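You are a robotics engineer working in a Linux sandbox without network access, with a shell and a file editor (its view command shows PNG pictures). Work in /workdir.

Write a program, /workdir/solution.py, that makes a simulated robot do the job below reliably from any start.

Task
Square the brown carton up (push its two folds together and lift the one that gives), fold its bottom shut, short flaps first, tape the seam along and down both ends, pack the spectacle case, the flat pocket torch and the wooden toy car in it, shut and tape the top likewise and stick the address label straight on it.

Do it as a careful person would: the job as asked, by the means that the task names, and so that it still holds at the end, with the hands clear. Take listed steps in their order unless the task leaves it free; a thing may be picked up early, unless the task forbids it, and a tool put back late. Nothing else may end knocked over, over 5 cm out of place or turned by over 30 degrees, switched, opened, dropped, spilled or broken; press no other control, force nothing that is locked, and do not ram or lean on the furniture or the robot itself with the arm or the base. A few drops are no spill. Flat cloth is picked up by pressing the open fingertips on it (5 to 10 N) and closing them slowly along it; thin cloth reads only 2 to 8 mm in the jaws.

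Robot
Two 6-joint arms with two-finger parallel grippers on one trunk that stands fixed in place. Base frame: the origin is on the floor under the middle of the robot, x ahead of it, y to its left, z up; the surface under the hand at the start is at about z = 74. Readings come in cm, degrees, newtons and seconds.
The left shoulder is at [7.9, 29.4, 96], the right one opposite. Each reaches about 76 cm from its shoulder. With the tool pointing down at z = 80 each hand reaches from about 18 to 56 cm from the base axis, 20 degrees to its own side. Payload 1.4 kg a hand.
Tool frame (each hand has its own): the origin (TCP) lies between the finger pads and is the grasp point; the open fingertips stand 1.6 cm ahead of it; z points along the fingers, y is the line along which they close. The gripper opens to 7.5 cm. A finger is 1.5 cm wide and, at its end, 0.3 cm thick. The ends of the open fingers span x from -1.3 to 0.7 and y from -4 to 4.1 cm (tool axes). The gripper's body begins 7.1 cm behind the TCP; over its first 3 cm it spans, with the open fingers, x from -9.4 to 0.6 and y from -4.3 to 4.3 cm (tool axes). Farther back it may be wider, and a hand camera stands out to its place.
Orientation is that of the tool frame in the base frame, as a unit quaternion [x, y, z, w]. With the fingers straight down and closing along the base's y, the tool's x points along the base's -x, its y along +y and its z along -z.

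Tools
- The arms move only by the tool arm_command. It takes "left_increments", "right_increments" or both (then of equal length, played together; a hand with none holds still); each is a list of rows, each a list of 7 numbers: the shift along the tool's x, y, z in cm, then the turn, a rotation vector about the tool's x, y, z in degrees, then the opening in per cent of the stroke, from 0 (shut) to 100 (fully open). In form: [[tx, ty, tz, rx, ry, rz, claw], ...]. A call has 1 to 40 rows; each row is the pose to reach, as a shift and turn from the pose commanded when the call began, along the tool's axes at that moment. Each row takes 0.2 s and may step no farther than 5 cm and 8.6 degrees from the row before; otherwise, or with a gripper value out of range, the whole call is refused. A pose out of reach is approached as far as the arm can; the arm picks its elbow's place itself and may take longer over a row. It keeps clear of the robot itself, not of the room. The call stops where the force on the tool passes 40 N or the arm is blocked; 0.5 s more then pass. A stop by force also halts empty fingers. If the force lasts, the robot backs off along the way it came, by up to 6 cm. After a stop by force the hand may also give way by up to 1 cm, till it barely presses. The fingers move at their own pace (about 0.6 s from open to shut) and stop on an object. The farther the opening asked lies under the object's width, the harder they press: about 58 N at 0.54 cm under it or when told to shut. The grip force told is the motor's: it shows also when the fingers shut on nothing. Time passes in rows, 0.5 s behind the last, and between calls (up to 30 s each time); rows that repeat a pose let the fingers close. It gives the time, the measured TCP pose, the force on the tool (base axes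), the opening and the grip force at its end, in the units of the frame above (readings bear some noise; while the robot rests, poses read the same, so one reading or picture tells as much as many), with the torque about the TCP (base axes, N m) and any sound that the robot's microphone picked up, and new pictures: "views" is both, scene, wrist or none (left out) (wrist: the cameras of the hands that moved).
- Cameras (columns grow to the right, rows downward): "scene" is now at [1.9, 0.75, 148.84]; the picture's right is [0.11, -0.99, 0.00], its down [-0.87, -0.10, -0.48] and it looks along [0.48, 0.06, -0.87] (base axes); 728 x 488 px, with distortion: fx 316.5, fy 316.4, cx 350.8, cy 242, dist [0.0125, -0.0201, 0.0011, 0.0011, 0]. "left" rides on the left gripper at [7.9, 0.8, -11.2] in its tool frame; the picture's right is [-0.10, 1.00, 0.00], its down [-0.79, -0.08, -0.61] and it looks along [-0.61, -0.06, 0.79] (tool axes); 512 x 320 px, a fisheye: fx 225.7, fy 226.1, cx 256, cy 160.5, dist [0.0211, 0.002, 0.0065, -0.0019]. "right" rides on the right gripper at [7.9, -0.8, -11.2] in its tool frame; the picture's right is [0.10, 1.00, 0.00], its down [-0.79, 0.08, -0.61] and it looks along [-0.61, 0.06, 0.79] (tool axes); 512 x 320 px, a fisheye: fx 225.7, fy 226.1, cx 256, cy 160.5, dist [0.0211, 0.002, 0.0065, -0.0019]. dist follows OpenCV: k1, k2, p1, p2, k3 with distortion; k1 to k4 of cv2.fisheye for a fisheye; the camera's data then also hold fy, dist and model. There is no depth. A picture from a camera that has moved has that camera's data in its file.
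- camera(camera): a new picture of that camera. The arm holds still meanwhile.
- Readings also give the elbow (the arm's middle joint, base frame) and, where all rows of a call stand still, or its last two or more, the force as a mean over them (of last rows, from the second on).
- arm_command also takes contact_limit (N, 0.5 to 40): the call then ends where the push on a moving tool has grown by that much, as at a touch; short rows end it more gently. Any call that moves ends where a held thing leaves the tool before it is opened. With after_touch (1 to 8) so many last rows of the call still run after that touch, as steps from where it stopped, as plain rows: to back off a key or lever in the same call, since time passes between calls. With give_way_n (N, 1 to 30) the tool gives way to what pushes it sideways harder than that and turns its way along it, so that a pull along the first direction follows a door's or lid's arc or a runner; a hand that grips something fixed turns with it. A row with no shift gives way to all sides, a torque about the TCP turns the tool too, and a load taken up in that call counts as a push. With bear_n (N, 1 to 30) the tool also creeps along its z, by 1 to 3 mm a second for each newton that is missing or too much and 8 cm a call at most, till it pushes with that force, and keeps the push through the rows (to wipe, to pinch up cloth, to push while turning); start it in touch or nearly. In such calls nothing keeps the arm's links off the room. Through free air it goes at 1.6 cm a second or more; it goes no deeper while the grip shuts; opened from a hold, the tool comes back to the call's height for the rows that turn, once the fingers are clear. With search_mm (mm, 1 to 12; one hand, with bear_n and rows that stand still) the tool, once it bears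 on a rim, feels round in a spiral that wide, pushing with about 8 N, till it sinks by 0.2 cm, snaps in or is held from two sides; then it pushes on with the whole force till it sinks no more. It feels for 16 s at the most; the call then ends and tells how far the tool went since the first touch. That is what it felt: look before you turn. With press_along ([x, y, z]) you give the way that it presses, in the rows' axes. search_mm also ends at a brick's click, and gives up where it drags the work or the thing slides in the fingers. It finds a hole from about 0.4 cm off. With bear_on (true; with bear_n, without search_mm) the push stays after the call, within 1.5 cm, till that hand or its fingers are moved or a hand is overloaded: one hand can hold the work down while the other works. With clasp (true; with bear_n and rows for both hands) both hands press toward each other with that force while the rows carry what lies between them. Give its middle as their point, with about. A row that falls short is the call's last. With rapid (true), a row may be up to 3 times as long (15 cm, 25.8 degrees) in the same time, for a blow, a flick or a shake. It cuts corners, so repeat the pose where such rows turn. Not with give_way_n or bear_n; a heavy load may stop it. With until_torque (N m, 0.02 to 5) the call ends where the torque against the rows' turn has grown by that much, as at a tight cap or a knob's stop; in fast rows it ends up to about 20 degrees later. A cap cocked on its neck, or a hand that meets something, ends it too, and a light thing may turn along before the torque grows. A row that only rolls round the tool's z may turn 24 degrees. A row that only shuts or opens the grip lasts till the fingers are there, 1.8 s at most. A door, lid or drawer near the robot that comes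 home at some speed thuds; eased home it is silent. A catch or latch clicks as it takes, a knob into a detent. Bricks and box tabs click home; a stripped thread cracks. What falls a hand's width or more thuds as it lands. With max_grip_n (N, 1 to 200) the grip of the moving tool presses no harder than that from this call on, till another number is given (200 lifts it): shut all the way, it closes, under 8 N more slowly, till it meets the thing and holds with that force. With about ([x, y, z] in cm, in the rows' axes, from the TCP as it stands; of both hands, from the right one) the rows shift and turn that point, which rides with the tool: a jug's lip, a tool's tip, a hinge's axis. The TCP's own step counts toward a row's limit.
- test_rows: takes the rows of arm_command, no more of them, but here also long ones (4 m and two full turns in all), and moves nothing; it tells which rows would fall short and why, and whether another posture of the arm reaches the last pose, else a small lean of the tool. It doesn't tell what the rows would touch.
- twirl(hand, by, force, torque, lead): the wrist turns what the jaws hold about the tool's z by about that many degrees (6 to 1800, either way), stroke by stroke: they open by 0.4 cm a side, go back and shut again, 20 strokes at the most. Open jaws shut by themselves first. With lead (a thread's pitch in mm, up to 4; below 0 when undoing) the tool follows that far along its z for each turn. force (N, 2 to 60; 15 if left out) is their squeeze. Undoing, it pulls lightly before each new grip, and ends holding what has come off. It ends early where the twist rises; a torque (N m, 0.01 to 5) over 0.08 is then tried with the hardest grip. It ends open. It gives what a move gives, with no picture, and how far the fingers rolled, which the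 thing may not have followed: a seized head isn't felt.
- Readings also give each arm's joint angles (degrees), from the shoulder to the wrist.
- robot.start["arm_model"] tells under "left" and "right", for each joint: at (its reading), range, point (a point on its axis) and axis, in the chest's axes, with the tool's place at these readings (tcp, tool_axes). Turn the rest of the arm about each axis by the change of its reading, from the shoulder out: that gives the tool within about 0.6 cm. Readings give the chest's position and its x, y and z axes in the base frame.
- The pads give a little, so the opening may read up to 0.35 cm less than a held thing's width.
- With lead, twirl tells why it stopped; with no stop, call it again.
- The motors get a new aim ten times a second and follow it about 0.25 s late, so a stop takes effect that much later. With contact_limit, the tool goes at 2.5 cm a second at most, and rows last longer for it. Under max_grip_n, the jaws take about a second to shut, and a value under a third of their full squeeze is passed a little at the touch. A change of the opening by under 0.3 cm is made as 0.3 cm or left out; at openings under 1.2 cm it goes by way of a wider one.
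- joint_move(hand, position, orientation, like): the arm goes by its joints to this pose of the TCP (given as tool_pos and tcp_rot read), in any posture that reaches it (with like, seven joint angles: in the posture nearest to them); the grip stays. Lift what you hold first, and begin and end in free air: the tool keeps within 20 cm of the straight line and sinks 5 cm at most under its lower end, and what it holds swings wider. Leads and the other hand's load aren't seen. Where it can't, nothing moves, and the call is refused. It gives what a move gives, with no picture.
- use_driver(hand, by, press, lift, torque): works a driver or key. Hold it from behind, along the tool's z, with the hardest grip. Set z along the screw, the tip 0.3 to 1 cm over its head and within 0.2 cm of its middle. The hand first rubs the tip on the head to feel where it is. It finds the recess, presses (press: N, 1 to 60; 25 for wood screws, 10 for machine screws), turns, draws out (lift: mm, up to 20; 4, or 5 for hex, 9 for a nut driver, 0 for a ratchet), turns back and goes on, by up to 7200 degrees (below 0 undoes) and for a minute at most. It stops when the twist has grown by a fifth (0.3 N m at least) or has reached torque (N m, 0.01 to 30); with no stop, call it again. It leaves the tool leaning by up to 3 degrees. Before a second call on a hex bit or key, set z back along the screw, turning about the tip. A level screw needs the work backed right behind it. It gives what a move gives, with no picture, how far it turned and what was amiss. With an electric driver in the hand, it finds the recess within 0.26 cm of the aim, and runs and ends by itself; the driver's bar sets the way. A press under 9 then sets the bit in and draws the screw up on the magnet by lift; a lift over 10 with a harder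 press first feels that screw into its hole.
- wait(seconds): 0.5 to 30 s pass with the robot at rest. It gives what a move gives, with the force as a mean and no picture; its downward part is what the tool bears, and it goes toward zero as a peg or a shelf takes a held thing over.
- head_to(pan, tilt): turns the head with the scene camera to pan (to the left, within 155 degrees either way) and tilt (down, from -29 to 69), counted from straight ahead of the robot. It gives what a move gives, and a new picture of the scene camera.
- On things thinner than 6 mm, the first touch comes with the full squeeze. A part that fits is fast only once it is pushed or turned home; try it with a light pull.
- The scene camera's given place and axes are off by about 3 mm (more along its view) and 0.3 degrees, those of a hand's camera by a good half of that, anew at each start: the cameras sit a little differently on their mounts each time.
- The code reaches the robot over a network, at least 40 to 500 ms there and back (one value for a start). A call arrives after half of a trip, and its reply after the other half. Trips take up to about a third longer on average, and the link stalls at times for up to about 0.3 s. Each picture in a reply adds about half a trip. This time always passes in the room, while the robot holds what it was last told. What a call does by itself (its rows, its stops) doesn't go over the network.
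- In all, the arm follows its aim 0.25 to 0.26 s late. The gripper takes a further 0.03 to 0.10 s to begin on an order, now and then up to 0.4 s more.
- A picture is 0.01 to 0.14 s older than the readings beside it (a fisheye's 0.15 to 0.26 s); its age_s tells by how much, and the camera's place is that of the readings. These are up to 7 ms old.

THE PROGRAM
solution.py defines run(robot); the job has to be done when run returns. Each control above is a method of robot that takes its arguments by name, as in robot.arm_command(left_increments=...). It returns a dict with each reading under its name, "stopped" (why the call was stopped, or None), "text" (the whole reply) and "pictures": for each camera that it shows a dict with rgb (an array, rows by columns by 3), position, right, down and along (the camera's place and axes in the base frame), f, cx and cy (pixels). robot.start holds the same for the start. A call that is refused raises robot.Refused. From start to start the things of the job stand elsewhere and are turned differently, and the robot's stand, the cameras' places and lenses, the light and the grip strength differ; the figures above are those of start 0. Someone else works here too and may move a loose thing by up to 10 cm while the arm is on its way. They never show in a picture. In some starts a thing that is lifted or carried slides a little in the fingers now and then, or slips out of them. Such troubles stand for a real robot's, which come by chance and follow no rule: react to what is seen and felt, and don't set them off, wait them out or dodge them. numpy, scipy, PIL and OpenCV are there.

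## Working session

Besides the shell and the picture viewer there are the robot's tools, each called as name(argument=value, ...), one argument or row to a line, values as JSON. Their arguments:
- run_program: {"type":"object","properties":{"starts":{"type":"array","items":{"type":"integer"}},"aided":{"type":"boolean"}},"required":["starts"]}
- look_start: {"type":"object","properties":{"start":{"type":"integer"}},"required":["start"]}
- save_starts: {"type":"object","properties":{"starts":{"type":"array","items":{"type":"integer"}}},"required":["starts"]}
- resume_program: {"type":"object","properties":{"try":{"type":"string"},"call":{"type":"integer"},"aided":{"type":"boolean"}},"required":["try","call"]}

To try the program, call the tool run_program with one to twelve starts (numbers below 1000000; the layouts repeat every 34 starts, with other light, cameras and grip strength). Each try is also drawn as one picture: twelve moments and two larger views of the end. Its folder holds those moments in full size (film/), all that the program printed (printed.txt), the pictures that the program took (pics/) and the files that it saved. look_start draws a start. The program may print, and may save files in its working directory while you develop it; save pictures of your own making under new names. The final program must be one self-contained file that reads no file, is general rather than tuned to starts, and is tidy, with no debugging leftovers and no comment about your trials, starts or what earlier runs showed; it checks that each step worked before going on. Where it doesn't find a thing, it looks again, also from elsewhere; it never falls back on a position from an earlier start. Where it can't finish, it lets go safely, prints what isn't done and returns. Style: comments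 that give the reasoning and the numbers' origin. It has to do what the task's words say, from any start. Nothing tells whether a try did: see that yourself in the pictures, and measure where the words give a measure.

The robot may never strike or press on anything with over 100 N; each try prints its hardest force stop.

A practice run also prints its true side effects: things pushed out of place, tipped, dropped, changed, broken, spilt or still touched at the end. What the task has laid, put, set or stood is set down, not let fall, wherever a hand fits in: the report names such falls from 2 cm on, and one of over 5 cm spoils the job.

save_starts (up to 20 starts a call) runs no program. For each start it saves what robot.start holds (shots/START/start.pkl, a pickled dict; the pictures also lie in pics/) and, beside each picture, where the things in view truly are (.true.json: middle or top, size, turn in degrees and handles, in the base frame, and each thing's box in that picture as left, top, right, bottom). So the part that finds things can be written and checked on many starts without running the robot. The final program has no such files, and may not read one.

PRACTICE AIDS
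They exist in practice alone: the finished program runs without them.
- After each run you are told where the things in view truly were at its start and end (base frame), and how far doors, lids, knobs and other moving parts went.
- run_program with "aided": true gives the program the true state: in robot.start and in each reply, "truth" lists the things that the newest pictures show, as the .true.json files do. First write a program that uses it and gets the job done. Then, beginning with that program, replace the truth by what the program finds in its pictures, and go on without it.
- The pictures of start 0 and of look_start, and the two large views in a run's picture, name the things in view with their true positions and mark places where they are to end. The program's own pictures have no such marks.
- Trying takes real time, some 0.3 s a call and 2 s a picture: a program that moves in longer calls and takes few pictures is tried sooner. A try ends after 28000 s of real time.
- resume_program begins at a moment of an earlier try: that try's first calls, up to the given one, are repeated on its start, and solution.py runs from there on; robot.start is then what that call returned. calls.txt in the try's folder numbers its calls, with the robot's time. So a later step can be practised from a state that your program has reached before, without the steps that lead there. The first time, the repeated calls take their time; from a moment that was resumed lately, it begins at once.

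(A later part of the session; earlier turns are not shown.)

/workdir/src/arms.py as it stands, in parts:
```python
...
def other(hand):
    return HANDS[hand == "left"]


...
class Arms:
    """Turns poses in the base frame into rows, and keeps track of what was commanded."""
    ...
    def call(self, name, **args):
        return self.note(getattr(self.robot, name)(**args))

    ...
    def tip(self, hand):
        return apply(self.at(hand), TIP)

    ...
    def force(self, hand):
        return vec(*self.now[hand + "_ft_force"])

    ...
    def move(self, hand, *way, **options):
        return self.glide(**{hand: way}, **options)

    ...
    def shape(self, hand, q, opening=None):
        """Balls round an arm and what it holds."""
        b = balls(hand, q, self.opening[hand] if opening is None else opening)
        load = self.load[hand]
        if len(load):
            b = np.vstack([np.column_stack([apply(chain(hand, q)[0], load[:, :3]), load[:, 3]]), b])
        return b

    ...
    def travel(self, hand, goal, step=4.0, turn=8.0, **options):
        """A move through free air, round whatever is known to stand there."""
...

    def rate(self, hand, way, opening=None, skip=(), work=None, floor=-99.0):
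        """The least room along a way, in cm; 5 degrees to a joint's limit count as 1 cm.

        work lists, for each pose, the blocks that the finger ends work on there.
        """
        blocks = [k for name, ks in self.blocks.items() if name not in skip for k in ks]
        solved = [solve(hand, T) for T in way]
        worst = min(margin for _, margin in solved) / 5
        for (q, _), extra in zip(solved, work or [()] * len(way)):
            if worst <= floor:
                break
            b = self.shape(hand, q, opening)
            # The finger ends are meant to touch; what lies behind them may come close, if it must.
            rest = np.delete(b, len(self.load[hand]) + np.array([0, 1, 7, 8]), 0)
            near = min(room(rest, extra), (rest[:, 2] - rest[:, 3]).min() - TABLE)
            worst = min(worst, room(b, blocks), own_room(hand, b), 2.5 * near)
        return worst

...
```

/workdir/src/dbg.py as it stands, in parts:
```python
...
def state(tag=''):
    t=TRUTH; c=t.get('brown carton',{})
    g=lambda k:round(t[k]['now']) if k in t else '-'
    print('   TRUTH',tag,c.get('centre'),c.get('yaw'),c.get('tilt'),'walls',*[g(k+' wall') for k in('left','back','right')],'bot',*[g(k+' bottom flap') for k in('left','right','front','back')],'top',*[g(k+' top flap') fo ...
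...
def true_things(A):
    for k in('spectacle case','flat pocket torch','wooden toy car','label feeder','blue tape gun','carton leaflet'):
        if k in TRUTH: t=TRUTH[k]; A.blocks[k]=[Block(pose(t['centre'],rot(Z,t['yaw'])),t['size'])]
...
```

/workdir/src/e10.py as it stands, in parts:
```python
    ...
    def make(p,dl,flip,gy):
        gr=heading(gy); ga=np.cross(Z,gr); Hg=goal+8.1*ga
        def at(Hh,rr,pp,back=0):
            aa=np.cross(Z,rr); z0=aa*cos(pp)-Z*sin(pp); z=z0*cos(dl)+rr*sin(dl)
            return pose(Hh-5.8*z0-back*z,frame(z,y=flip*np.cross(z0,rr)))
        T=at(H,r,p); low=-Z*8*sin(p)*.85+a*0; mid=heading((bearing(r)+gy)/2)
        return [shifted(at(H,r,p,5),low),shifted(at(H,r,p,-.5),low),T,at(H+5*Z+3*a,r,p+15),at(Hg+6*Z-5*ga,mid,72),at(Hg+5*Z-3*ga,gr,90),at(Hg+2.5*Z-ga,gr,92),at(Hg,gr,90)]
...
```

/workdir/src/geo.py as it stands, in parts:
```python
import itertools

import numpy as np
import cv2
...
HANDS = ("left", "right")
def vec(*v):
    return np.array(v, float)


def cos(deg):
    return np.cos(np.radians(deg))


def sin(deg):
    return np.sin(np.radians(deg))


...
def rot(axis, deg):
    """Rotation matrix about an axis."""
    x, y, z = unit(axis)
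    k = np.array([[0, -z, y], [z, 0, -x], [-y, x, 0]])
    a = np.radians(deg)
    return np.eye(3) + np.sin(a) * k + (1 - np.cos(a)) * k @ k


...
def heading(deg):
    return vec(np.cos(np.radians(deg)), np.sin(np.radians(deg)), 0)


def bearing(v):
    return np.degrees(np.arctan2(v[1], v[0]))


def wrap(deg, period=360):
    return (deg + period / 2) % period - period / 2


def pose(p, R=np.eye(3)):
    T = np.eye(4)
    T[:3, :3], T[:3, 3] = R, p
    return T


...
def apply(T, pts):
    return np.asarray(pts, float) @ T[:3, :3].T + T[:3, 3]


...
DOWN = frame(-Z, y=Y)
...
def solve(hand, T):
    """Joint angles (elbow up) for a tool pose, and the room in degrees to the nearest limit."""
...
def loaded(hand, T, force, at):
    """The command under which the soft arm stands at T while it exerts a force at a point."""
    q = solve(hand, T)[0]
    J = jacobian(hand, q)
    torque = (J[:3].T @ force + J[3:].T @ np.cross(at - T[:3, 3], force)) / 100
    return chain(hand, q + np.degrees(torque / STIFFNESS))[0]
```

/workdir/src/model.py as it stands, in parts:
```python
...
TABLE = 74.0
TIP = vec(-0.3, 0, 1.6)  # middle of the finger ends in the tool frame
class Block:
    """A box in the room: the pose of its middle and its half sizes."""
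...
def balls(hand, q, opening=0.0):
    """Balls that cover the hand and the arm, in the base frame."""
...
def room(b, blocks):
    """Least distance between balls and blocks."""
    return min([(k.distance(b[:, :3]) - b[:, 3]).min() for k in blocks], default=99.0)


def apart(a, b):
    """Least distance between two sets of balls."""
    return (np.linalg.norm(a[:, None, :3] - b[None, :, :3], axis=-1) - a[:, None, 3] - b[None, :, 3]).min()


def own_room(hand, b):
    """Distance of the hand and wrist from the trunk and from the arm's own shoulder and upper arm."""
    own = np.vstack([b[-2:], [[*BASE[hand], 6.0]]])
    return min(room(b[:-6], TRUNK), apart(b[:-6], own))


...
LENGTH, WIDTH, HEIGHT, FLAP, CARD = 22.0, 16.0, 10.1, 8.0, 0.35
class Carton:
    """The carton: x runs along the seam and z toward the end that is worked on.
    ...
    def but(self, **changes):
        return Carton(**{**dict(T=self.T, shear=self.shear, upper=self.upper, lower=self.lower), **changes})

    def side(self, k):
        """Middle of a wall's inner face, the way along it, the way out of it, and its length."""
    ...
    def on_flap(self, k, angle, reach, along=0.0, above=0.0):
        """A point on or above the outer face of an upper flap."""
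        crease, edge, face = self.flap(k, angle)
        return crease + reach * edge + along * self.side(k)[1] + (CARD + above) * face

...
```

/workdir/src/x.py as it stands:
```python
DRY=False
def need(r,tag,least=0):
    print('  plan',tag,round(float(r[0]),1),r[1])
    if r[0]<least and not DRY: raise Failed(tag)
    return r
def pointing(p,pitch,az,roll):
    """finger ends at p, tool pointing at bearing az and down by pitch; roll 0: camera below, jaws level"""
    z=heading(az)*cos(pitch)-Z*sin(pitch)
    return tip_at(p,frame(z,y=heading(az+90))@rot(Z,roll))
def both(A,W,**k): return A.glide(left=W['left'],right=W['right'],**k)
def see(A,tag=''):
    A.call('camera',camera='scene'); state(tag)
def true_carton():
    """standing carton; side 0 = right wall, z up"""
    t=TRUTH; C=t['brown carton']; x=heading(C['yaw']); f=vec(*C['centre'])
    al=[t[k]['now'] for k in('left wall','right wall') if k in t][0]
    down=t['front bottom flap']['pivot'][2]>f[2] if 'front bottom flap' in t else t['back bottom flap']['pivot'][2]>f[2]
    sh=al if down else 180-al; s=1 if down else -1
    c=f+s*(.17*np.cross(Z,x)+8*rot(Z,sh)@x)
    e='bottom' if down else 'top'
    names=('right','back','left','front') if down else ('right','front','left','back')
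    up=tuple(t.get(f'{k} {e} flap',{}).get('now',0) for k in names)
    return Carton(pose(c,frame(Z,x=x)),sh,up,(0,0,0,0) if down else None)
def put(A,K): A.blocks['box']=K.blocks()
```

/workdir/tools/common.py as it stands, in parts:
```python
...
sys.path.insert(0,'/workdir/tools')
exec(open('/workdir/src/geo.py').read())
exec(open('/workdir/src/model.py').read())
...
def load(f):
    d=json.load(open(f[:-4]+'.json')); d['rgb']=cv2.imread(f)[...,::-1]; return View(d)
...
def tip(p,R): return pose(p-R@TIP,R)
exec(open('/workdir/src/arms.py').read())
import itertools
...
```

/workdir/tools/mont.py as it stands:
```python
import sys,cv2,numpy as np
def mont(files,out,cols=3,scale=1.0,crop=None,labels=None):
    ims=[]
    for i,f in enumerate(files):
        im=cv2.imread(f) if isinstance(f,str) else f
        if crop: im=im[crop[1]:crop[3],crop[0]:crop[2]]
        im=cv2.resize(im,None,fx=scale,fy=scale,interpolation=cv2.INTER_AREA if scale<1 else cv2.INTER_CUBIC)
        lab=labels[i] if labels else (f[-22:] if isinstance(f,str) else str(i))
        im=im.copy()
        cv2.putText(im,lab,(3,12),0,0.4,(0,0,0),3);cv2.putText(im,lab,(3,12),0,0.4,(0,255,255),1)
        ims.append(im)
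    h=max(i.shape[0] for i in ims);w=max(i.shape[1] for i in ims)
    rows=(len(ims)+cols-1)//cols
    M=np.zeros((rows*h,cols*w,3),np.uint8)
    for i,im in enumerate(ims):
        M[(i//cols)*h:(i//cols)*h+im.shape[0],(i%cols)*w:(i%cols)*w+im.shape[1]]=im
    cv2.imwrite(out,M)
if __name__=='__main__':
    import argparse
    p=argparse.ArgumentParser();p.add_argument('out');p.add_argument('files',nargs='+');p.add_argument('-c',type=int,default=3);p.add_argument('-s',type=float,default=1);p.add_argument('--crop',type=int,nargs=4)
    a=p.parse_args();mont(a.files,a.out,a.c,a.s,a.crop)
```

```bash
cd /workdir; python3 - <<'E'
s=open('/workdir/src/arms.py').read()
a=s.index('    def rate(')
s=s[:a]+'''    def rate(self, hand, way, opening=None, skip=(), work=None, mates=None, floor=-99.0):
        """The least room along a way, in cm; 5 degrees to a joint's limit count as 1 cm.

        For each pose, work lists the blocks that the finger ends work on and mates the other arm's balls.
        """
        blocks = [k for name, ks in self.blocks.items() if name not in skip for k in ks]
        worst, solved = 99.0, []
        for T in way:
            q, margin = solve(hand, T)
            worst = min(worst, margin / 5)
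            if worst <= floor:
                return worst
            solved.append(q)
        for i, q in enumerate(solved):
            b = self.shape(hand, q, opening)
            # The finger ends are meant to touch; what lies behind them may come close, if it must.
            rest = np.delete(b, len(self.load[hand]) + np.array([0, 1, 2, 7, 8, 9]), 0)
            near = min(room(rest, work[i] if work else ()), (rest[:, 2] - rest[:, 3]).min() - TABLE)
            worst = min(worst, room(b, blocks), own_room(hand, b), 2.5 * near)
            if mates:
                worst = min(worst, apart(b, mates[i]))
            if worst <= floor:
                break
        return worst

    def choose(self, hand, make, choices, cost=None, enough=3.0, **rating):
        """Of the ways that make() gives for the choices, the one with the most room: (room, choice, way)."""
        best = (-99.0, None, None)
        priced = [(cost(*choice) if cost else 0, choice) for choice in itertools.product(*choices)]
        for price, choice in sorted(priced, key=lambda entry: entry[0]):
            if enough - price > best[0]:
                way = make(*choice)
                score = min(enough, self.rate(hand, way, floor=best[0] + price, **rating)) - price
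                if score > best[0]:
                    best = (score, choice, way)
        return best

    def choose_both(self, make, choices, **options):
        """Ways that the two hands can go at the same time: (room, choices, ways), the last two by hand."""
        alone = {h: self.choose(h, partial(make, h), choices, **options) for h in HANDS}
        best = (-99.0, None, None)
        for first in HANDS:
            score, choice, way = alone[first]
            second = other(first)
            mates = [self.shape(first, solve(first, T)[0], options.get("opening")) for T in way]
            mate = self.choose(second, partial(make, second), choices, mates=mates, **options)
            if min(score, mate[0]) > best[0]:
                best = (min(score, mate[0]), {first: choice, second: mate[1]}, {first: way, second: mate[2]})
            if best[0] >= min(entry[0] for entry in alone.values()):
                break
        return best
'''
open('/workdir/src/arms.py','w').write(s)
g=open('/workdir/src/geo.py').read()
g=g.replace('import itertools\n','import itertools\nfrom functools import partial\n'); open('/workdir/src/geo.py','w').write(g)
x=open('/workdir/src/x.py').read()
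x=x.replace("    down=t['front bottom flap']['pivot'][2]>f[2] if 'front bottom flap' in t else t['back bottom flap']['pivot'][2]>f[2]\n","    down=any(v['pivot'][2]>f[2] for k,v in t.items() if 'bottom flap' in k) or any(v['pivot'][2]<f[2] for k,v in t.items() if 'top flap' in k)\n")
open('/workdir/src/x.py','w').write(x)
E
cat src/x.py - > src/e13.py <<'E'
def main(robot):
    A=Arms(robot); A.opening={'left':4.5,'right':4.5}
    see(A); true_things(A); K=true_carton(); put(A,K)
    c,al=K.middle,K.shear; dg=bearing(11*K.seam+8*K.across)
    def box(c,dg,al): return Carton(pose(c,rot(Z,dg-bearing(11*X+8*heading(al)))),al)
    def at(h,c,dg,al,pitch,dev,roll,back=0):
        s=1 if h=='right' else -1
        half=np.sqrt(22.7**2+16.7**2+2*22.7*16.7*cos(al))/2
        p=c+s*heading(dg)*(half-2.25/np.tan(np.radians(al/2))+back)-1.5*Z
        return pointing(p,pitch,dg+(180 if s>0 else 0)+dev,roll)
    goal=vec(42,-4,c[2]); d2=-72
    plan=[(c,dg,al,6),(c,dg,al,0),(c,dg,70,0),((c+goal)/2,(dg+d2)/2,80,0),(goal,d2,85,0),(goal,d2,100,0),(goal,d2,90,4)]
    W=need(A.choose_both(lambda h,*k:[at(h,*p[:3],*k,p[3]) for p in plan],[(0,15,30),range(-30,31,15),(0,-30,30)],cost=lambda p,d,r:abs(d)*.01+abs(wrap(r,180))*.01,skip=['box'],work=[box(*p[:3]).blocks() for p in plan]),'corners',-.2)[1]
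    def go(*ps,**k): both(A,{h:[at(h,*p[:3],*W[h],p[3]) for p in ps] for h in HANDS},**k)
    for h in HANDS: A.travel(h,at(h,*plan[0][:3],*W[h],6))
    go(*plan[1:5],step=1,turn=4,views='scene'); state(85)
    a=85
    for _ in range(4):
        go(plan[6],step=1,hold=3,views='scene'); state('free')
        e=90-true_carton().shear
        if e<2 or DRY: break
        a+=e; go((goal,d2,a,0),step=1,hold=3,views='scene'); state(('push',a))
    K=true_carton() if not DRY else box(goal,d2,90); put(A,K)
    ang=[-8,0,25,50,75,90,105]
    def short(h,p0,p1,dev,roll):
        k=0 if h=='right' else 2
        return [pointing(K.on_flap(k,a,6.3,0,1.5 if a<0 else .3),p0+(p1-p0)*max(a,0)/105,bearing(-K.side(k)[2])+dev,roll) for a in ang]
    A.opening={'left':0,'right':0}
    W=need(A.choose_both(short,[(0,15,30),(30,45,60),range(-45,46,15),(0,-45,45,90,-90)],cost=lambda p,q,d,r:abs(d)*.005+abs(r)*.003,skip=['box'],work=[K.but(upper=(max(a,0),0,max(a,0),0)).blocks() for a in ang]),'short')[2]
    for h in HANDS: A.travel(h,W[h][0])
    for i,j in((1,4),(4,6),(6,7)):
        both(A,{h:W[h][i:j] for h in HANDS},step=1.2,hold=1,views='scene'); state(ang[j-1])
    both(A,{h:W[h][4:2:-1] for h in HANDS},step=1.2,hold=3,views='scene'); state('off')
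    A.call('wait',seconds=8); see(A,'8s')
E
./build e13; time ./py tools/dry.py 019
```

```text
  plan corners 0.0 {'left': (15, 15, 0), 'right': (15, -30, 0)}
  plan short 2.9 {'left': (30, 45, 15, 0), 'right': (15, 45, 0, 0)}
real	0m1.162s
user	0m1.262s
sys	0m0.040s
```

resume_program(
  try="019_start0",
  call=59,
  aided=true,
)

```text
start 0: the program ran to its end; ended at 141 s after 13 calls; force stops 0; side effects: lost carton left bottom is still touched; picture: runs/023_start0/film.png
truly, at the start (base frame, cm): brown carton middle [37.0, -12.0, 74.2], turned -90.0 degrees; spectacle case middle [32.8, 26.2, 75.7], turned -44.0 degrees; brown carton inside top [32.5, -12.0, 82.3], turned -90.0 degrees; flat pocket torch middle [51.1, 25.9, 75.5], turned 157.0 degrees; wooden toy car middle [27.4, 6.9, 75.9], turned -165.0 degrees; address label middle [56.5, 13.0, 81.5], turned -90.0 degrees; brown carton left bottom flap middle [28.3, -9.0, 74.8], turned to 0.0 degrees (shut 90.0, open 0.0); brown carton front bottom flap middle [27.9, -12.0, 74.2], turned to 0.0 degrees (shut 90.0, open 0.0); brown carton left wall middle [37.0, -9.0, 74.8], turned to 2.0 degrees (shut 90.0, open 0.0); brown carton back bottom flap middle [27.9, -28.0, 75.1], turned to 0.0 degrees (shut 90.0, open 0.0); label feeder middle [59.1, 13.0, 77.7], turned -90.0 degrees; brown carton left top flap middle [45.7, -9.0, 74.8], turned to 0.0 degrees (shut 90.0, open 0.0); brown carton back wall middle [37.0, -28.0, 75.1], turned to 178.0 degrees (shut 90.0, open 0.0); brown carton front top flap middle [46.1, -12.0, 74.2], turned to 0.0 degrees (shut 90.0, open 0.0); brown carton back top flap middle [46.1, -28.0, 75.1], turned to 0.0 degrees (shut 90.0, open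 0.0)
truly, at the end (base frame, cm): brown carton middle [34.4, -1.7, 87.1], turned -106.0 degrees; spectacle case middle [32.8, 26.2, 75.7], turned -44.0 degrees; brown carton inside top [42.3, -3.9, 91.6], turned -106.0 degrees; flat pocket torch middle [51.1, 25.9, 75.5], turned 157.0 degrees; wooden toy car middle [27.4, 6.9, 75.9], turned -165.0 degrees; address label middle [56.5, 13.0, 81.5], turned -90.0 degrees; brown carton right bottom flap middle [40.1, -11.0, 94.0], turned to 57.0 degrees (shut 90.0, open 0.0); brown carton left bottom flap middle [44.6, 3.9, 94.0], turned to 58.1 degrees (shut 90.0, open 0.0); brown carton right wall middle [39.4, -14.3, 87.1], turned to 92.1 degrees (shut 90.0, open 0.0); brown carton left wall middle [45.4, 7.2, 87.1], turned to 92.1 degrees (shut 90.0, open 0.0); brown carton back bottom flap middle [51.2, -5.7, 96.2], turned to -13.4 degrees (shut 90.0, open 0.0); brown carton front bottom flap middle [34.3, -1.6, 96.3], turned to -1.5 degrees (shut 90.0, open 0.0); brown carton back wall middle [50.3, -5.5, 87.1], turned to 87.9 degrees (shut 90.0, open 0.0); brown carton right top flap middle [39.3, -14.3, 78.4], turned to 0.0 degrees (shut 90.0, open 0.0); brown carton left top flap middle [45.4, 7.3, 78.4], turned to -1.2 degrees (shut 90.0, open 0.0); brown carton front top flap middle [34.5, -1.7, 78.0], turned to 1.1 degrees (shut 90.0, open 0.0)
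truly, parts that move: brown carton left bottom flap turns from 90 (shut) to 0 (open) degrees: 0 at the start, 0 to 103.4 on the way, 58.1 at the end; brown carton front bottom flap turns from 90 (shut) to 0 (open) degrees: 0 at the start, -1.6 to 0.3 on the way, -1.5 at the end; brown carton left wall turns from 90 (shut) to 0 (open) degrees: 2 at the start, 2 to 97.2 on the way, 92.1 at the end; brown carton back bottom flap turns from 90 (shut) to 0 (open) degrees: 0 at the start, -13.4 to 0 on the way, -13.4 at the end; brown carton left top flap turns from 90 (shut) to 0 (open) degrees: 0 at the start, -1.2 to 0 on the way, -1.2 at the end; brown carton back wall turns from 90 (shut) to 0 (open) degrees: 178 at the start, 82.8 to 178 on the way, 87.9 at the end; brown carton front top flap turns from 90 (shut) to 0 (open) degrees: 0 at the start, 0 to 1.5 on the way, 1.1 at the end; brown carton back top flap turns from 90 (shut) to 0 (open) degrees: 0 at the start, 0 to 0.7 on the way, 0.7 at the end
```

```bash
cd /workdir; ./show 150 40; ./py tools/mont.py view/m.png $(ls $(./last)/pics/*scene.png | tail -6) -c 3 -s 1 --crop 180 60 600 380
```

```text
   TRUTH  [41.1, -1.1, 87.1] -127.0 90 walls 65 115 65 bot 0 -1 0 -13 top - 0 2 0
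  plan corners 0.0 {'left': (15, 0, 0), 'right': (15, -30, 0)}
   TRUTH 85 [34.2, -2.3, 87.1] -106.0 90 walls 97 83 97 bot 0 -1 0 - top -1 0 1 0
   TRUTH free [34.2, -2.3, 87.1] -106.0 90 walls 97 83 97 bot 0 -1 0 - top -1 0 1 0
  plan short 2.9 {'left': (15, 45, 15, 0), 'right': (30, 45, 0, 0)}
   TRUTH 50 [34.2, -2.3, 87.1] -106.0 90 walls 94 86 94 bot 47 46 -2 -13 top -1 0 1 -
   TRUTH 90 [34.4, -1.7, 87.1] -106.0 90 walls 92 88 92 bot 90 96 -2 -13 top -1 0 - 1
   TRUTH 105 [34.4, -1.7, 87.1] -106.0 90 walls 92 88 92 bot 103 112 -2 -13 top -1 0 1 -
   TRUTH off [34.4, -1.7, 87.1] -106.0 90 walls 92 88 92 bot 58 57 -2 -13 top -1 0 1 -
   TRUTH 8s [34.4, -1.7, 87.1] -106.0 90 walls 92 88 92 bot 58 57 -2 -13 top -1 0 1 -
```

View /workdir/view/m.png

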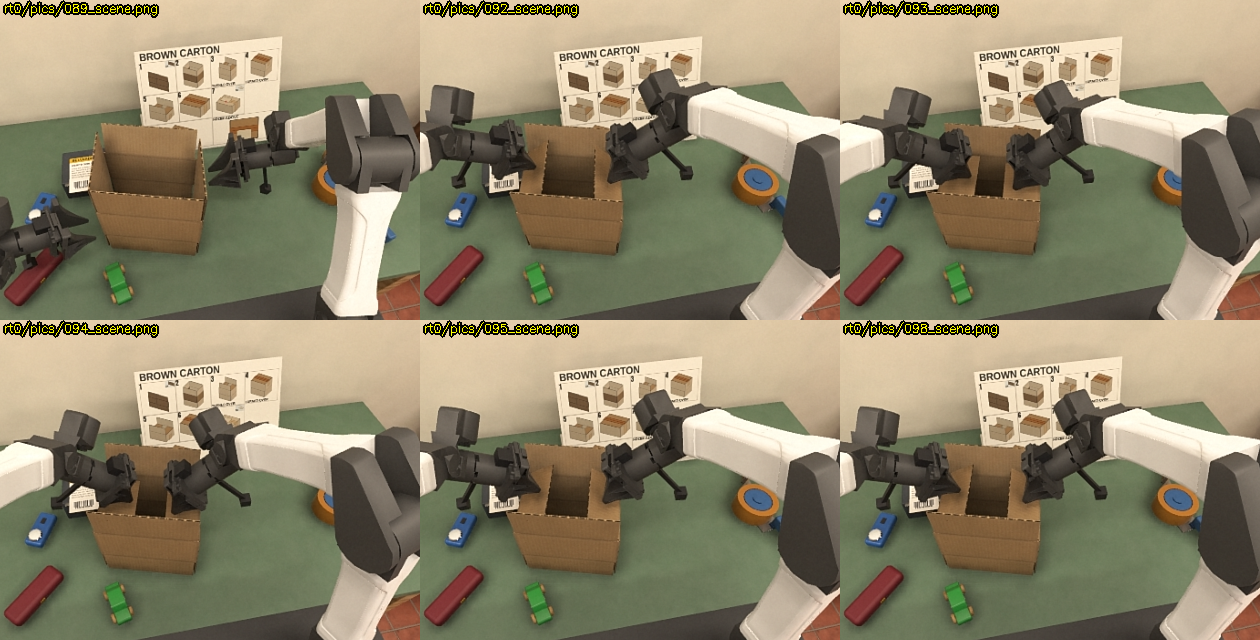

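```bash
cd /workdir; tail -1 runs/023_start0/calls.txt; cat src/x.py - > src/e14.py <<'E'
def main(robot):
    A=Arms(robot); A.opening={'left':0,'right':0}
    see(A); true_things(A); K=true_carton(); put(A,K)
    ang=[0,20,50,75,90,105,120,135,150]
    def short(h,p0,p1,dev,roll):
        k=0 if h=='right' else 2
        return [pointing(K.on_flap(k,a,6.3-max(0,a-90)*.045,0,.3),p0+(p1-p0)*max(a,0)/150,bearing(-K.side(k)[2])+dev,roll) for a in ang]
    W=need(A.choose_both(short,[(15,30),(45,60,75,85),range(-30,31,15),(0,-45,45,90,-90)],cost=lambda p,q,d,r:abs(d)*.005+abs(r)*.003,skip=['box'],work=[K.but(upper=(min(a,135),0,min(a,135),0)).blocks() for a in ang]),'short',-1)[2]
    def go(ix,tag,**k): both(A,{h:[W[h][i] for i in ix] for h in HANDS},step=1.5,views='scene',**k); state(tag)
    go([2,1,0],'free',hold=3)
    go([1,2,3,4,5,6,7],135,hold=1); go([6,5,4,3,2,1],'free',hold=3)
    go([2,3,4,5,6,7,8],150,hold=1); A.call('wait',seconds=10); go([7,6,5,4,3,2,1],'free',hold=3)
    A.call('wait',seconds=10); see(A,'10s')
E
./build e14; time ./py tools/dry.py 023
```

```text
72 140.8 s camera
  plan short 2.9 {'left': (15, 60, 15, 0), 'right': (15, 60, 0, 0)}
real	0m0.391s
user	0m0.525s
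sys	0m0.041s
```

resume_program(
  try="023_start0",
  call=72,
  aided=true,
)

```text
start 0: the program ran to its end; ended at 179 s after 9 calls; force stops 0; side effects: none; picture: runs/024_start0/film.png
truly, at the start (base frame, cm): brown carton middle [37.0, -12.0, 74.2], turned -90.0 degrees; spectacle case middle [32.8, 26.2, 75.7], turned -44.0 degrees; brown carton inside top [32.5, -12.0, 82.3], turned -90.0 degrees; flat pocket torch middle [51.1, 25.9, 75.5], turned 157.0 degrees; wooden toy car middle [27.4, 6.9, 75.9], turned -165.0 degrees; address label middle [56.5, 13.0, 81.5], turned -90.0 degrees; brown carton left bottom flap middle [28.3, -9.0, 74.8], turned to 0.0 degrees (shut 90.0, open 0.0); brown carton front bottom flap middle [27.9, -12.0, 74.2], turned to 0.0 degrees (shut 90.0, open 0.0); brown carton left wall middle [37.0, -9.0, 74.8], turned to 2.0 degrees (shut 90.0, open 0.0); brown carton back bottom flap middle [27.9, -28.0, 75.1], turned to 0.0 degrees (shut 90.0, open 0.0); label feeder middle [59.1, 13.0, 77.7], turned -90.0 degrees; brown carton left top flap middle [45.7, -9.0, 74.8], turned to 0.0 degrees (shut 90.0, open 0.0); brown carton back wall middle [37.0, -28.0, 75.1], turned to 178.0 degrees (shut 90.0, open 0.0); brown carton front top flap middle [46.1, -12.0, 74.2], turned to 0.0 degrees (shut 90.0, open 0.0); brown carton back top flap middle [46.1, -28.0, 75.1], turned to 0.0 degrees (shut 90.0, open 0.0)
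truly, at the end (base frame, cm): brown carton middle [34.4, -1.7, 87.1], turned -106.0 degrees; spectacle case middle [32.8, 26.2, 75.7], turned -44.0 degrees; brown carton inside top [42.3, -3.9, 91.6], turned -106.0 degrees; flat pocket torch middle [51.1, 25.9, 75.5], turned 157.0 degrees; wooden toy car middle [27.4, 6.9, 75.9], turned -165.0 degrees; address label middle [56.5, 13.0, 81.5], turned -90.0 degrees; brown carton left bottom flap middle [44.4, 3.2, 92.4], turned to 81.9 degrees (shut 90.0, open 0.0); brown carton right bottom flap middle [40.3, -10.5, 91.9], turned to 88.5 degrees (shut 90.0, open 0.0); brown carton right wall middle [39.4, -14.5, 87.1], turned to 91.6 degrees (shut 90.0, open 0.0); brown carton left wall middle [45.4, 7.1, 87.1], turned to 91.6 degrees (shut 90.0, open 0.0); brown carton front bottom flap middle [34.3, -1.7, 96.3], turned to -1.5 degrees (shut 90.0, open 0.0); brown carton back bottom flap middle [51.2, -5.9, 96.2], turned to -13.4 degrees (shut 90.0, open 0.0); brown carton back wall middle [50.3, -5.7, 87.1], turned to 88.4 degrees (shut 90.0, open 0.0); brown carton right top flap middle [39.4, -14.5, 78.4], turned to 0.0 degrees (shut 90.0, open 0.0); brown carton left top flap middle [45.4, 7.2, 78.4], turned to -1.2 degrees (shut 90.0, open 0.0); brown carton back top flap middle [50.3, -5.7, 78.0], turned to 0.7 degrees (shut 90.0, open 0.0)
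truly, parts that move: brown carton left bottom flap turns from 90 (shut) to 0 (open) degrees: 0 at the start, 0 to 135.5 on the way, 81.9 at the end; brown carton front bottom flap turns from 90 (shut) to 0 (open) degrees: 0 at the start, -1.6 to 0.3 on the way, -1.5 at the end; brown carton left wall turns from 90 (shut) to 0 (open) degrees: 2 at the start, 2 to 97.2 on the way, 91.6 at the end; brown carton back bottom flap turns from 90 (shut) to 0 (open) degrees: 0 at the start, -13.4 to 0 on the way, -13.4 at the end; brown carton left top flap turns from 90 (shut) to 0 (open) degrees: 0 at the start, -1.2 to 0 on the way, -1.2 at the end; brown carton back wall turns from 90 (shut) to 0 (open) degrees: 178 at the start, 82.8 to 178 on the way, 88.4 at the end; brown carton front top flap turns from 90 (shut) to 0 (open) degrees: 0 at the start, 0 to 1.5 on the way, 1.1 at the end; brown carton back top flap turns from 90 (shut) to 0 (open) degrees: 0 at the start, 0 to 0.7 on the way, 0.7 at the end
```

```bash
cd /workdir; ./show 150 40
```

```text
   TRUTH  [34.4, -1.7, 87.1] -106.0 90 walls 92 88 92 bot 58 57 -2 -13 top -1 0 1 -
  plan short 2.9 {'left': (15, 60, 15, 0), 'right': (15, 60, 0, 0)}
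   TRUTH free [34.4, -1.6, 87.1] -106.0 90 walls 92 88 92 bot 53 57 -2 -13 top -1 0 - -
   TRUTH 135 [34.4, -1.7, 87.1] -106.0 90 walls 92 88 92 bot 125 137 -2 -13 top -1 0 - 1
   TRUTH free [34.4, -1.7, 87.1] -106.0 90 walls 92 88 92 bot 65 71 -2 -13 top -1 0 1 -
   TRUTH 150 [34.4, -1.7, 87.1] -106.0 90 walls 92 88 92 bot 135 146 -2 -13 top -1 0 - 1
   TRUTH free [34.4, -1.7, 87.1] -106.0 90 walls 92 88 92 bot 82 88 -2 -13 top -1 0 - 1
   TRUTH 10s [34.4, -1.7, 87.1] -106.0 90 walls 92 88 92 bot 82 88 -2 -13 top -1 0 - 1
```

```bash
cd /workdir; tail -1 runs/024_start0/calls.txt
python3 - <<'E'
import pickle,glob
for r in('013','014','024'):
    L=pickle.load(open(glob.glob(f'runs/{r}*/log.pkl')[0],'rb'))
    g=[t for l in L for t in l.get('truth') or [] if 'gun' in t['name']]
    print(r,g[0] if g else None)
E
cat src/x.py - > src/e15.py <<'E'
def main(robot):
    A=Arms(robot); A.opening={'left':0,'right':0}
    see(A); true_things(A); K=true_carton(); put(A,K)
    ang=[-20,0,25,50,70,85,91]
    def long(h,al,p0,p1,az,roll):
        k=1 if h=='right' else 3
        return [pointing(K.on_flap(k,a,6.3-max(a,0)/90,al,.8*cos(a)+.1),p0+(p1-p0)*max(a,0)/90,az,roll) for a in ang]
    W=need(A.choose_both(long,[(0,3),(15,35),(35,55),range(-105,106,15),(0,-45,45,90,-90)],cost=lambda a,p,q,d,r:abs(r)*.003+a*.05,skip=['box'],work=[K.but(upper=(90,max(a,0),90,max(a,0))).blocks() for a in ang]),'long')[2]
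    for h in HANDS: A.travel(h,W[h][0])
    def go(ix,tag,**k): both(A,{h:[W[h][i] for i in ix] for h in HANDS},step=1.2,views='scene',**k); state(tag)
    go([1,2,3],50); go([4,5,6],90,hold=2); print(A.force('left'),A.force('right')); A.call('wait',seconds=10)
    go([5,4,3,2],'free',hold=2)
    K=true_carton() if not DRY else K.but(upper=(60,50,60,50)); put(A,K)
    A.travel('right',pose([36,-40,95],DOWN)); A.opening['left']=7.5
    top=K.middle+5.4*Z-7*K.seam
    def press(p,s,dev): 
        return [pointing(top+d*Z,p,bearing(s*K.seam)+dev,0) for d in(7,3,0)]
    W=need(A.choose('left',press,[(35,45,55,65),(1,),(0,)],skip=['box'],work=[K.blocks(),[],K.but(upper=(90,90,90,90)).blocks()]),'press')[2]
    A.travel('left',W[0]); A.move('left',*W[1:],step=1,hold=2,views='scene'); state('down'); print(A.force('left'),A.tip('left')-top)
    for F in(10,20):
        A.move('left',loaded('left',W[2],-F*Z,top),step=.5,hold=3,views='scene'); state(F); print(A.force('left'),A.tip('left')-top)
E
./build e15; time ./py tools/dry.py 024
```

```text
81 178.6 s camera
013 {'name': 'blue tape gun', 'centre': [50.4, -61.6, 76.9], 'size': [30.7, 12.5, 5.8], 'yaw': 10.0, 'tilt': 0, 'foot_top_z': [74.0, 79.8], 'handles': [[41.5, -64.9, 76.9]]}
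014 {'name': 'blue tape gun', 'centre': [49.8, -62.3, 93.8], 'size': [30.7, 12.5, 5.8], 'yaw': 6.0, 'tilt': 3, 'foot_top_z': [90.1, 97.6], 'handles': [[40.6, -65.0, 94.2]]}
024 None
  plan long 2.9 {'left': (0, 15, 35, -75, 0), 'right': (0, 35, 35, 75, 45)}
[0.6 0.3 0.1] [-1.4 -0.6 -0.3]
  plan press 1.4 (35, 1, 0)
[0.6 0.3 0.1] [-0.  0.  0.]
[0.6 0.3 0.1] [-0.08  1.39 -2.08]
[0.6 0.3 0.1] [-0.22  2.9  -4.01]
real	0m1.668s
user	0m1.648s
sys	0m0.080s
```

resume_program(
  try="024_start0",
  call=81,
  aided=true,
)

```text
start 0: the program ran to its end; ended at 205 s after 8 calls; force stops 0; side effects: none; picture: runs/025_start0/film.png
truly, at the start (base frame, cm): brown carton middle [37.0, -12.0, 74.2], turned -90.0 degrees; spectacle case middle [32.8, 26.2, 75.7], turned -44.0 degrees; brown carton inside top [32.5, -12.0, 82.3], turned -90.0 degrees; flat pocket torch middle [51.1, 25.9, 75.5], turned 157.0 degrees; wooden toy car middle [27.4, 6.9, 75.9], turned -165.0 degrees; address label middle [56.5, 13.0, 81.5], turned -90.0 degrees; brown carton left bottom flap middle [28.3, -9.0, 74.8], turned to 0.0 degrees (shut 90.0, open 0.0); brown carton front bottom flap middle [27.9, -12.0, 74.2], turned to 0.0 degrees (shut 90.0, open 0.0); brown carton left wall middle [37.0, -9.0, 74.8], turned to 2.0 degrees (shut 90.0, open 0.0); brown carton back bottom flap middle [27.9, -28.0, 75.1], turned to 0.0 degrees (shut 90.0, open 0.0); label feeder middle [59.1, 13.0, 77.7], turned -90.0 degrees; brown carton left top flap middle [45.7, -9.0, 74.8], turned to 0.0 degrees (shut 90.0, open 0.0); brown carton back wall middle [37.0, -28.0, 75.1], turned to 178.0 degrees (shut 90.0, open 0.0); brown carton front top flap middle [46.1, -12.0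, 74.2], turned to 0.0 degrees (shut 90.0, open 0.0); brown carton back top flap middle [46.1, -28.0, 75.1], turned to 0.0 degrees (shut 90.0, open 0.0)
truly, at the end (base frame, cm): brown carton middle [43.6, -16.1, 87.1], turned -116.0 degrees; spectacle case middle [32.8, 26.2, 75.7], turned -44.0 degrees; brown carton inside top [51.0, -19.8, 91.6], turned -116.0 degrees; flat pocket torch middle [51.1, 25.9, 75.5], turned 157.0 degrees; wooden toy car middle [27.4, 6.9, 75.9], turned -165.0 degrees; address label middle [56.5, 13.0, 81.5], turned -90.0 degrees; brown carton right wall middle [45.9, -30.0, 87.1], turned to 88.1 degrees (shut 90.0, open 0.0); brown carton front bottom flap middle [44.0, -16.3, 96.3], turned to 6.2 degrees (shut 90.0, open 0.0); brown carton right bottom flap middle [47.8, -26.4, 91.9], turned to 88.4 degrees (shut 90.0, open 0.0); brown carton right top flap middle [45.9, -30.0, 78.4], turned to 0.0 degrees (shut 90.0, open 0.0); brown carton left bottom flap middle [53.9, -13.5, 92.2], turned to 84.4 degrees (shut 90.0, open 0.0); brown carton left wall middle [55.8, -10.0, 87.1], turned to 88.1 degrees (shut 90.0, open 0.0); brown carton back bottom flap middle [55.6, -22.7, 95.2], turned to 42.1 degrees (shut 90.0, open 0.0); blue tape gun middle [40.4, -56.6, 76.9], turned 10.0 degrees; brown carton front top flap middle [43.7, -16.2, 78.0], turned to 1.3 degrees (shut 90.0, open 0.0); brown carton back wall middle [58.1, -23.9, 87.1], turned to 91.9 degrees (shut 90.0, open 0.0)
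truly, parts that move: brown carton left bottom flap turns from 90 (shut) to 0 (open) degrees: 0 at the start, 0 to 135.5 on the way, 84.4 at the end; brown carton front bottom flap turns from 90 (shut) to 0 (open) degrees: 0 at the start, -1.5 to 19.8 on the way, 6.2 at the end; brown carton left wall turns from 90 (shut) to 0 (open) degrees: 2 at the start, 2 to 92.1 on the way, 88.1 at the end; brown carton back bottom flap turns from 90 (shut) to 0 (open) degrees: 0 at the start, -13.4 to 75.5 on the way, 42.1 at the end; brown carton left top flap turns from 90 (shut) to 0 (open) degrees: 0 at the start, -1.2 to 0 on the way, -1.1 at the end; brown carton back wall turns from 90 (shut) to 0 (open) degrees: 178 at the start, 87.9 to 178 on the way, 91.9 at the end; brown carton front top flap turns from 90 (shut) to 0 (open) degrees: 0 at the start, -1.6 to 1.3 on the way, 1.3 at the end; brown carton back top flap turns from 90 (shut) to 0 (open) degrees: 0 at the start, 0 to 4.2 on the way, 3.8 at the end
```

```bash
cd /workdir; ./show 150 40; ./py tools/mont.py view/m.png $(ls $(./last)/pics/*scene.png | tail -6) -c 3 -s 1 --crop 180 60 600 380
```

```text
   TRUTH  [34.4, -1.7, 87.1] -106.0 90 walls 92 88 92 bot 82 88 -2 -13 top -1 0 - 1
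  plan long 2.9 {'left': (0, 15, 35, -75, 0), 'right': (0, 35, 35, 75, 45)}
   TRUTH 50 [35.1, -2.4, 87.1] -102.0 90 walls 90 90 90 bot 83 88 20 24 top -1 0 -2 4
   TRUTH 90 [40.1, -2.6, 87.2] -104.0 90 walls 88 92 88 bot 88 90 7 74 top -1 0 0 4
[0.3 0.3 0.3] [-1.2  0.3  3.2]
   TRUTH free [39.9, -2.1, 87.1] -109.0 90 walls 88 92 88 bot 86 88 7 42 top -1 0 1 4
  plan press -3.3 (35, 1, 0)
Traceback (most recent call last):
  File "solution.py", line 607, in run
    try: main(robot)
         ~~~~^^^^^^^
  File "solution.py", line 651, in main
    W=need(A.choose('left',press,[(35,45,55,65),(1,),(0,)],skip=['box'],work=[K.blocks(),[],K.but(upper=(90,90,90,90)).blocks()]),'press')[2]
      ~~~~^^^^^^^^^^^^^^^^^^^^^^^^^^^^^^^^^^^^^^^^^^^^^^^^^^^^^^^^^^^^^^^^^^^^^^^^^^^^^^^^^^^^^^^^^^^^^^^^^^^^^^^^^^^^^^^^^^^^^^^^^^^^^^^^
  File "solution.py", line 613, in need
    if r[0]<least and not DRY: raise Failed(tag)
                               ^^^^^^^^^^^^^^^^^
<run_path>.Failed: press
```

View /workdir/view/m.png

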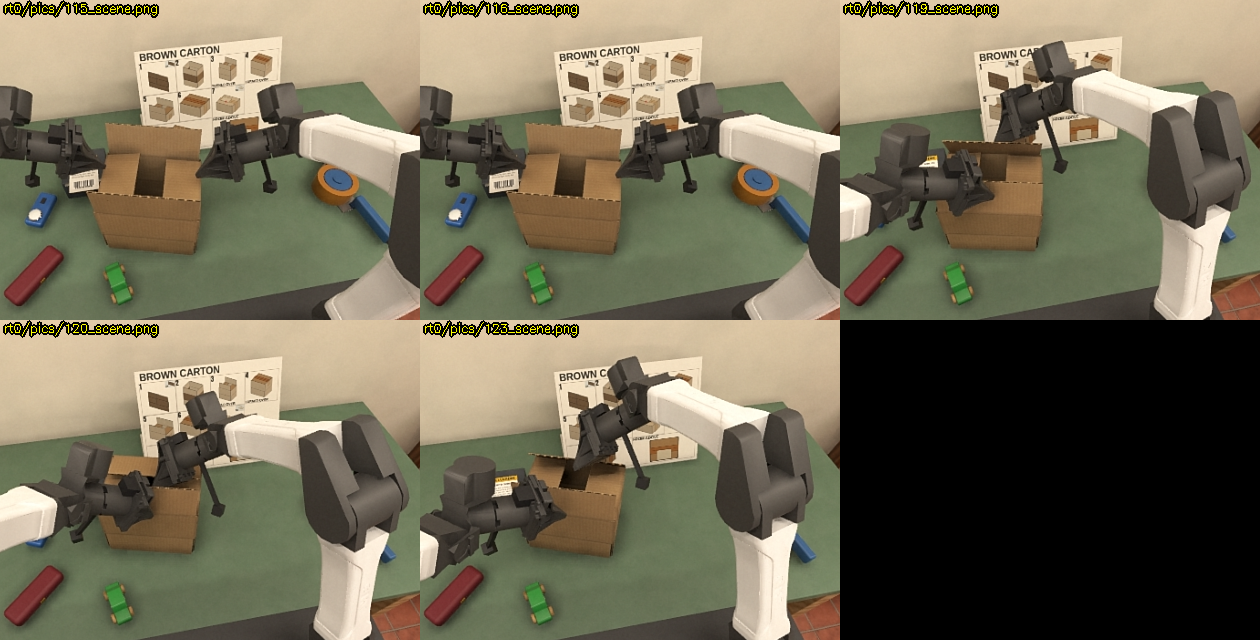

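```bash
cd /workdir; cat > tools/inspect.py <<'E'
E
rm tools/inspect.py; cat > /tmp/a.py <<'E'
from common import *
L=pickle.load(open(glob.glob('runs/025*/log.pkl')[0],'rb'))
for l in L:
    if 'left_tool_pos' not in l: continue
    s=f"{l['t']}"
    for h in HANDS:
        T=pose(l[h+'_tool_pos'],Rot.from_quat(l[h+'_tcp_rot']).as_matrix()); s+=f" {h[0]} tip {apply(T,TIP).round(1)} F{np.round(l[h+'_ft_force'])}"
        if h+'_cmd' in l: s+=f" e{(apply(T,TIP)-apply(l[h+'_cmd'],TIP)).round(1)}"
    print(s)
    for t in l.get('truth') or []:
        if 'front bottom' in t['name'] or 'back bottom' in t['name']: print('      ',t['name'][13:],t['pivot'],t['centre'],t['now'])
E
./py /tmp/a.py
```

```text
178.6 l tip [45.   5.6 97.7] F[ 1. -0.  0.] r tip [ 39.6 -12.9  98.1] F[-0.  0.  0.]
       front bottom flap [34.4, -1.7, 92.2] [34.3, -1.7, 96.3] -1.5
       back bottom flap [50.3, -5.7, 92.2] [51.2, -5.9, 96.2] -13.4
181.6 l tip [31.2 -0.9 98.1] F[-0. -1.  1.] e[-0.2 -0.   0.4] r tip [ 39.6 -12.9  98.1] F[-0. -0. -1.]
       front bottom flap [34.4, -1.7, 92.2] [34.3, -1.7, 96.3] -1.5
       back bottom flap [50.3, -5.7, 92.2] [51.2, -5.9, 96.2] -13.4
184.1 l tip [31.2 -0.8 97.9] F[-0. -0.  1.] r tip [53.3 -6.5 98. ] F[1. 1. 2.] e[0.1 0.2 0.3]
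       back bottom flap [50.3, -5.7, 92.2] [51.2, -5.9, 96.2] -13.4
       front bottom flap [34.4, -1.7, 92.2] [34.3, -1.7, 96.3] -1.5
186.3 l tip [36.  -3.5 97.3] F[-10.   6.   7.] e[-2.2 -0.7  0.7] r tip [49.6 -4.9 97.9] F[ 9. -5.  7.] e[ 3.1 -0.2  1.3]
       front bottom flap [35.1, -2.4, 92.2] [36.5, -2.7, 96.0] 19.8
       back bottom flap [51.1, -6.0, 92.2] [49.5, -5.7, 95.9] 23.9
188.3 l tip [39.  -3.6 92.9] F[0. 0. 0.] e[-0.7 -0.4  0.4] r tip [45.7 -3.7 93.3] F[-1.  0.  3.] e[0.7 0.6 0.8]
       front bottom flap [40.1, -2.7, 92.3] [40.6, -2.8, 96.3] 6.7
       back bottom flap [55.8, -7.3, 92.3] [52.0, -6.4, 93.3] 74.5
198.9 l tip [39.2 -3.4 92.7] F[-1. -0.  0.] r tip [45.5 -3.8 93.2] F[ 1. -0.  4.]
       front bottom flap [40.2, -2.6, 92.2] [40.6, -2.7, 96.3] 6.7
       back bottom flap [55.8, -7.5, 92.2] [52.0, -6.5, 93.2] 75.5
201.5 l tip [36.  -2.2 97.9] F[ 1. -1. -0.] e[-0.  -0.  -0.2] r tip [48.6 -5.  98.1] F[-2. -0. -0.] e[-0.1  0.3  0. ]
       front bottom flap [39.9, -2.1, 92.2] [40.3, -2.3, 96.3] 6.7
       back bottom flap [55.1, -8.0, 92.2] [52.6, -7.1, 95.2] 41.8
204.7 l tip [36.  -2.2 97.9] F[ 1. -1.  0.] r tip [ 36.4 -39.6  93.2] F[-2.  0. -0.] e[ 0.1  0.4 -0.2]
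       front bottom flap [43.6, -16.1, 92.2] [44.0, -16.3, 96.3] 6.2
       back bottom flap [58.1, -23.9, 92.2] [55.6, -22.7, 95.2] 42.1
```

```bash
cd /workdir; cat >> src/model.py <<'E'

    def hull(self):
        """Solid blocks round the body and round the flaps of each end, for moves through free air."""
        found = [Block(self.T, (LENGTH + 2 * CARD + WIDTH * abs(cos(self.shear)), WIDTH + 2 * CARD, HEIGHT))]
        for end, angles in ((1, self.upper), (-1, self.lower)):
            if angles is not None:
                height = FLAP * max(0.05, max(cos(a) for a in angles))
                wider = 2 * FLAP * max(0, sin(-min(angles)))
                size = (2 * found[0].half[0] + wider, 2 * found[0].half[1] + wider, height)
                found.append(Block(self.T @ pose([0, 0, end * (HEIGHT + height) / 2]), size))
        return found
E
sed -i "s/def put(A,K): A.blocks\['box'\]=K.blocks()/def put(A,K): A.blocks['box']=K.hull()/" src/x.py
cat src/x.py - > src/e14.py <<'E'
def main(robot):
    A=Arms(robot); A.opening={'left':0,'right':0}
    see(A); true_things(A); K=true_carton(); put(A,K)
    ang=[0,20,50,75,90,105,120,135,150,165,180]
    def short(h,p0,p1,dev,roll):
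        k=0 if h=='right' else 2
        return [pointing(K.on_flap(k,a,max(3.5,6.3-max(0,a-90)*.045),0,.3),np.interp(a,(0,90,180),(p0,45,p1)),bearing(-K.side(k)[2])+dev,roll) for a in ang]
    W=need(A.choose_both(short,[(15,30),(80,88,95),range(-30,31,15),(0,-45,45,90,-90)],cost=lambda p,q,d,r:abs(d)*.005+abs(r)*.003,skip=['box'],work=[K.but(upper=(min(a,165),0,min(a,165),0)).blocks() for a in ang]),'short',-1)[2]
    def go(ix,tag,**k): both(A,{h:[W[h][i] for i in ix] for h in HANDS},step=1.5,views='scene',**k); state(tag); print(A.force('left'),A.force('right'))
    go(range(2,10),165,hold=1); go(range(8,2,-1),'free',hold=3)
    go(range(3,11),180,hold=1); go(range(9,2,-1),'free',hold=3)
    go(range(3,11),180,hold=1);A.call('wait',seconds=10); go(range(9,1,-1),'free',hold=3)
E
./build e14; time ./py tools/dry.py 024
```

```text
  plan short 2.9 {'left': (15, 80, 15, 0), 'right': (15, 80, 0, 0)}
[0.6 0.3 0.1] [-1.4 -0.6 -0.3]
[0.6 0.3 0.1] [-1.4 -0.6 -0.3]
[0.6 0.3 0.1] [-1.4 -0.6 -0.3]
[0.6 0.3 0.1] [-1.4 -0.6 -0.3]
[0.6 0.3 0.1] [-1.4 -0.6 -0.3]
[0.6 0.3 0.1] [-1.4 -0.6 -0.3]
real	0m0.450s
user	0m0.571s
sys	0m0.061s
```

resume_program(
  try="024_start0",
  call=81,
  aided=true,
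)

```text
start 0: the program ran to its end; ended at 207 s after 8 calls; force stops 0; side effects: none; picture: runs/026_start0/film.png
truly, at the start (base frame, cm): brown carton middle [37.0, -12.0, 74.2], turned -90.0 degrees; spectacle case middle [32.8, 26.2, 75.7], turned -44.0 degrees; brown carton inside top [32.5, -12.0, 82.3], turned -90.0 degrees; flat pocket torch middle [51.1, 25.9, 75.5], turned 157.0 degrees; wooden toy car middle [27.4, 6.9, 75.9], turned -165.0 degrees; address label middle [56.5, 13.0, 81.5], turned -90.0 degrees; brown carton left bottom flap middle [28.3, -9.0, 74.8], turned to 0.0 degrees (shut 90.0, open 0.0); brown carton front bottom flap middle [27.9, -12.0, 74.2], turned to 0.0 degrees (shut 90.0, open 0.0); brown carton left wall middle [37.0, -9.0, 74.8], turned to 2.0 degrees (shut 90.0, open 0.0); brown carton back bottom flap middle [27.9, -28.0, 75.1], turned to 0.0 degrees (shut 90.0, open 0.0); label feeder middle [59.1, 13.0, 77.7], turned -90.0 degrees; brown carton left top flap middle [45.7, -9.0, 74.8], turned to 0.0 degrees (shut 90.0, open 0.0); brown carton back wall middle [37.0, -28.0, 75.1], turned to 178.0 degrees (shut 90.0, open 0.0); brown carton front top flap middle [46.1, -12.0, 74.2], turned to 0.0 degrees (shut 90.0, open 0.0); brown carton back top flap middle [46.1, -28.0, 75.1], turned to 0.0 degrees (shut 90.0, open 0.0)
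truly, at the end (base frame, cm): brown carton middle [34.4, -2.0, 87.1], turned -104.0 degrees; spectacle case middle [32.8, 26.2, 75.7], turned -44.0 degrees; brown carton inside top [42.3, -4.0, 91.6], turned -104.0 degrees; flat pocket torch middle [51.1, 25.9, 75.5], turned 157.0 degrees; wooden toy car middle [27.4, 6.9, 75.9], turned -165.0 degrees; address label middle [56.5, 13.0, 81.5], turned -90.0 degrees; brown carton right bottom flap middle [40.5, -10.9, 90.9], turned to 102.5 degrees (shut 90.0, open 0.0); brown carton left bottom flap middle [44.1, 3.0, 91.4], turned to 95.8 degrees (shut 90.0, open 0.0); brown carton right wall middle [39.6, -14.8, 87.1], turned to 90.6 degrees (shut 90.0, open 0.0); brown carton left wall middle [45.1, 6.9, 87.1], turned to 90.6 degrees (shut 90.0, open 0.0); brown carton front bottom flap middle [34.3, -2.0, 96.3], turned to -1.5 degrees (shut 90.0, open 0.0); brown carton back bottom flap middle [51.2, -6.1, 96.2], turned to -13.4 degrees (shut 90.0, open 0.0); brown carton back wall middle [50.3, -5.9, 87.1], turned to 89.4 degrees (shut 90.0, open 0.0); brown carton right top flap middle [39.6, -14.8, 78.4], turned to 0.0 degrees (shut 90.0, open 0.0); brown carton left top flap middle [45.1, 7.0, 78.4], turned to -1.2 degrees (shut 90.0, open 0.0); brown carton front top flap middle [34.4, -2.0, 78.0], turned to 0.5 degrees (shut 90.0, open 0.0)
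truly, parts that move: brown carton left bottom flap turns from 90 (shut) to 0 (open) degrees: 0 at the start, 0 to 157.1 on the way, 95.8 at the end; brown carton front bottom flap turns from 90 (shut) to 0 (open) degrees: 0 at the start, -1.5 to 0 on the way, -1.5 at the end; brown carton left wall turns from 90 (shut) to 0 (open) degrees: 2 at the start, 2 to 91.6 on the way, 90.6 at the end; brown carton back bottom flap turns from 90 (shut) to 0 (open) degrees: 0 at the start, -13.4 to 0 on the way, -13.4 at the end; brown carton left top flap turns from 90 (shut) to 0 (open) degrees: 0 at the start, -1.2 to 0 on the way, -1.2 at the end; brown carton back wall turns from 90 (shut) to 0 (open) degrees: 178 at the start, 88.4 to 178 on the way, 89.4 at the end; brown carton front top flap turns from 90 (shut) to 0 (open) degrees: 0 at the start, 0 to 1.1 on the way, 0.5 at the end; brown carton back top flap turns from 90 (shut) to 0 (open) degrees: 0 at the start, 0 to 1.2 on the way, 1.2 at the end
```

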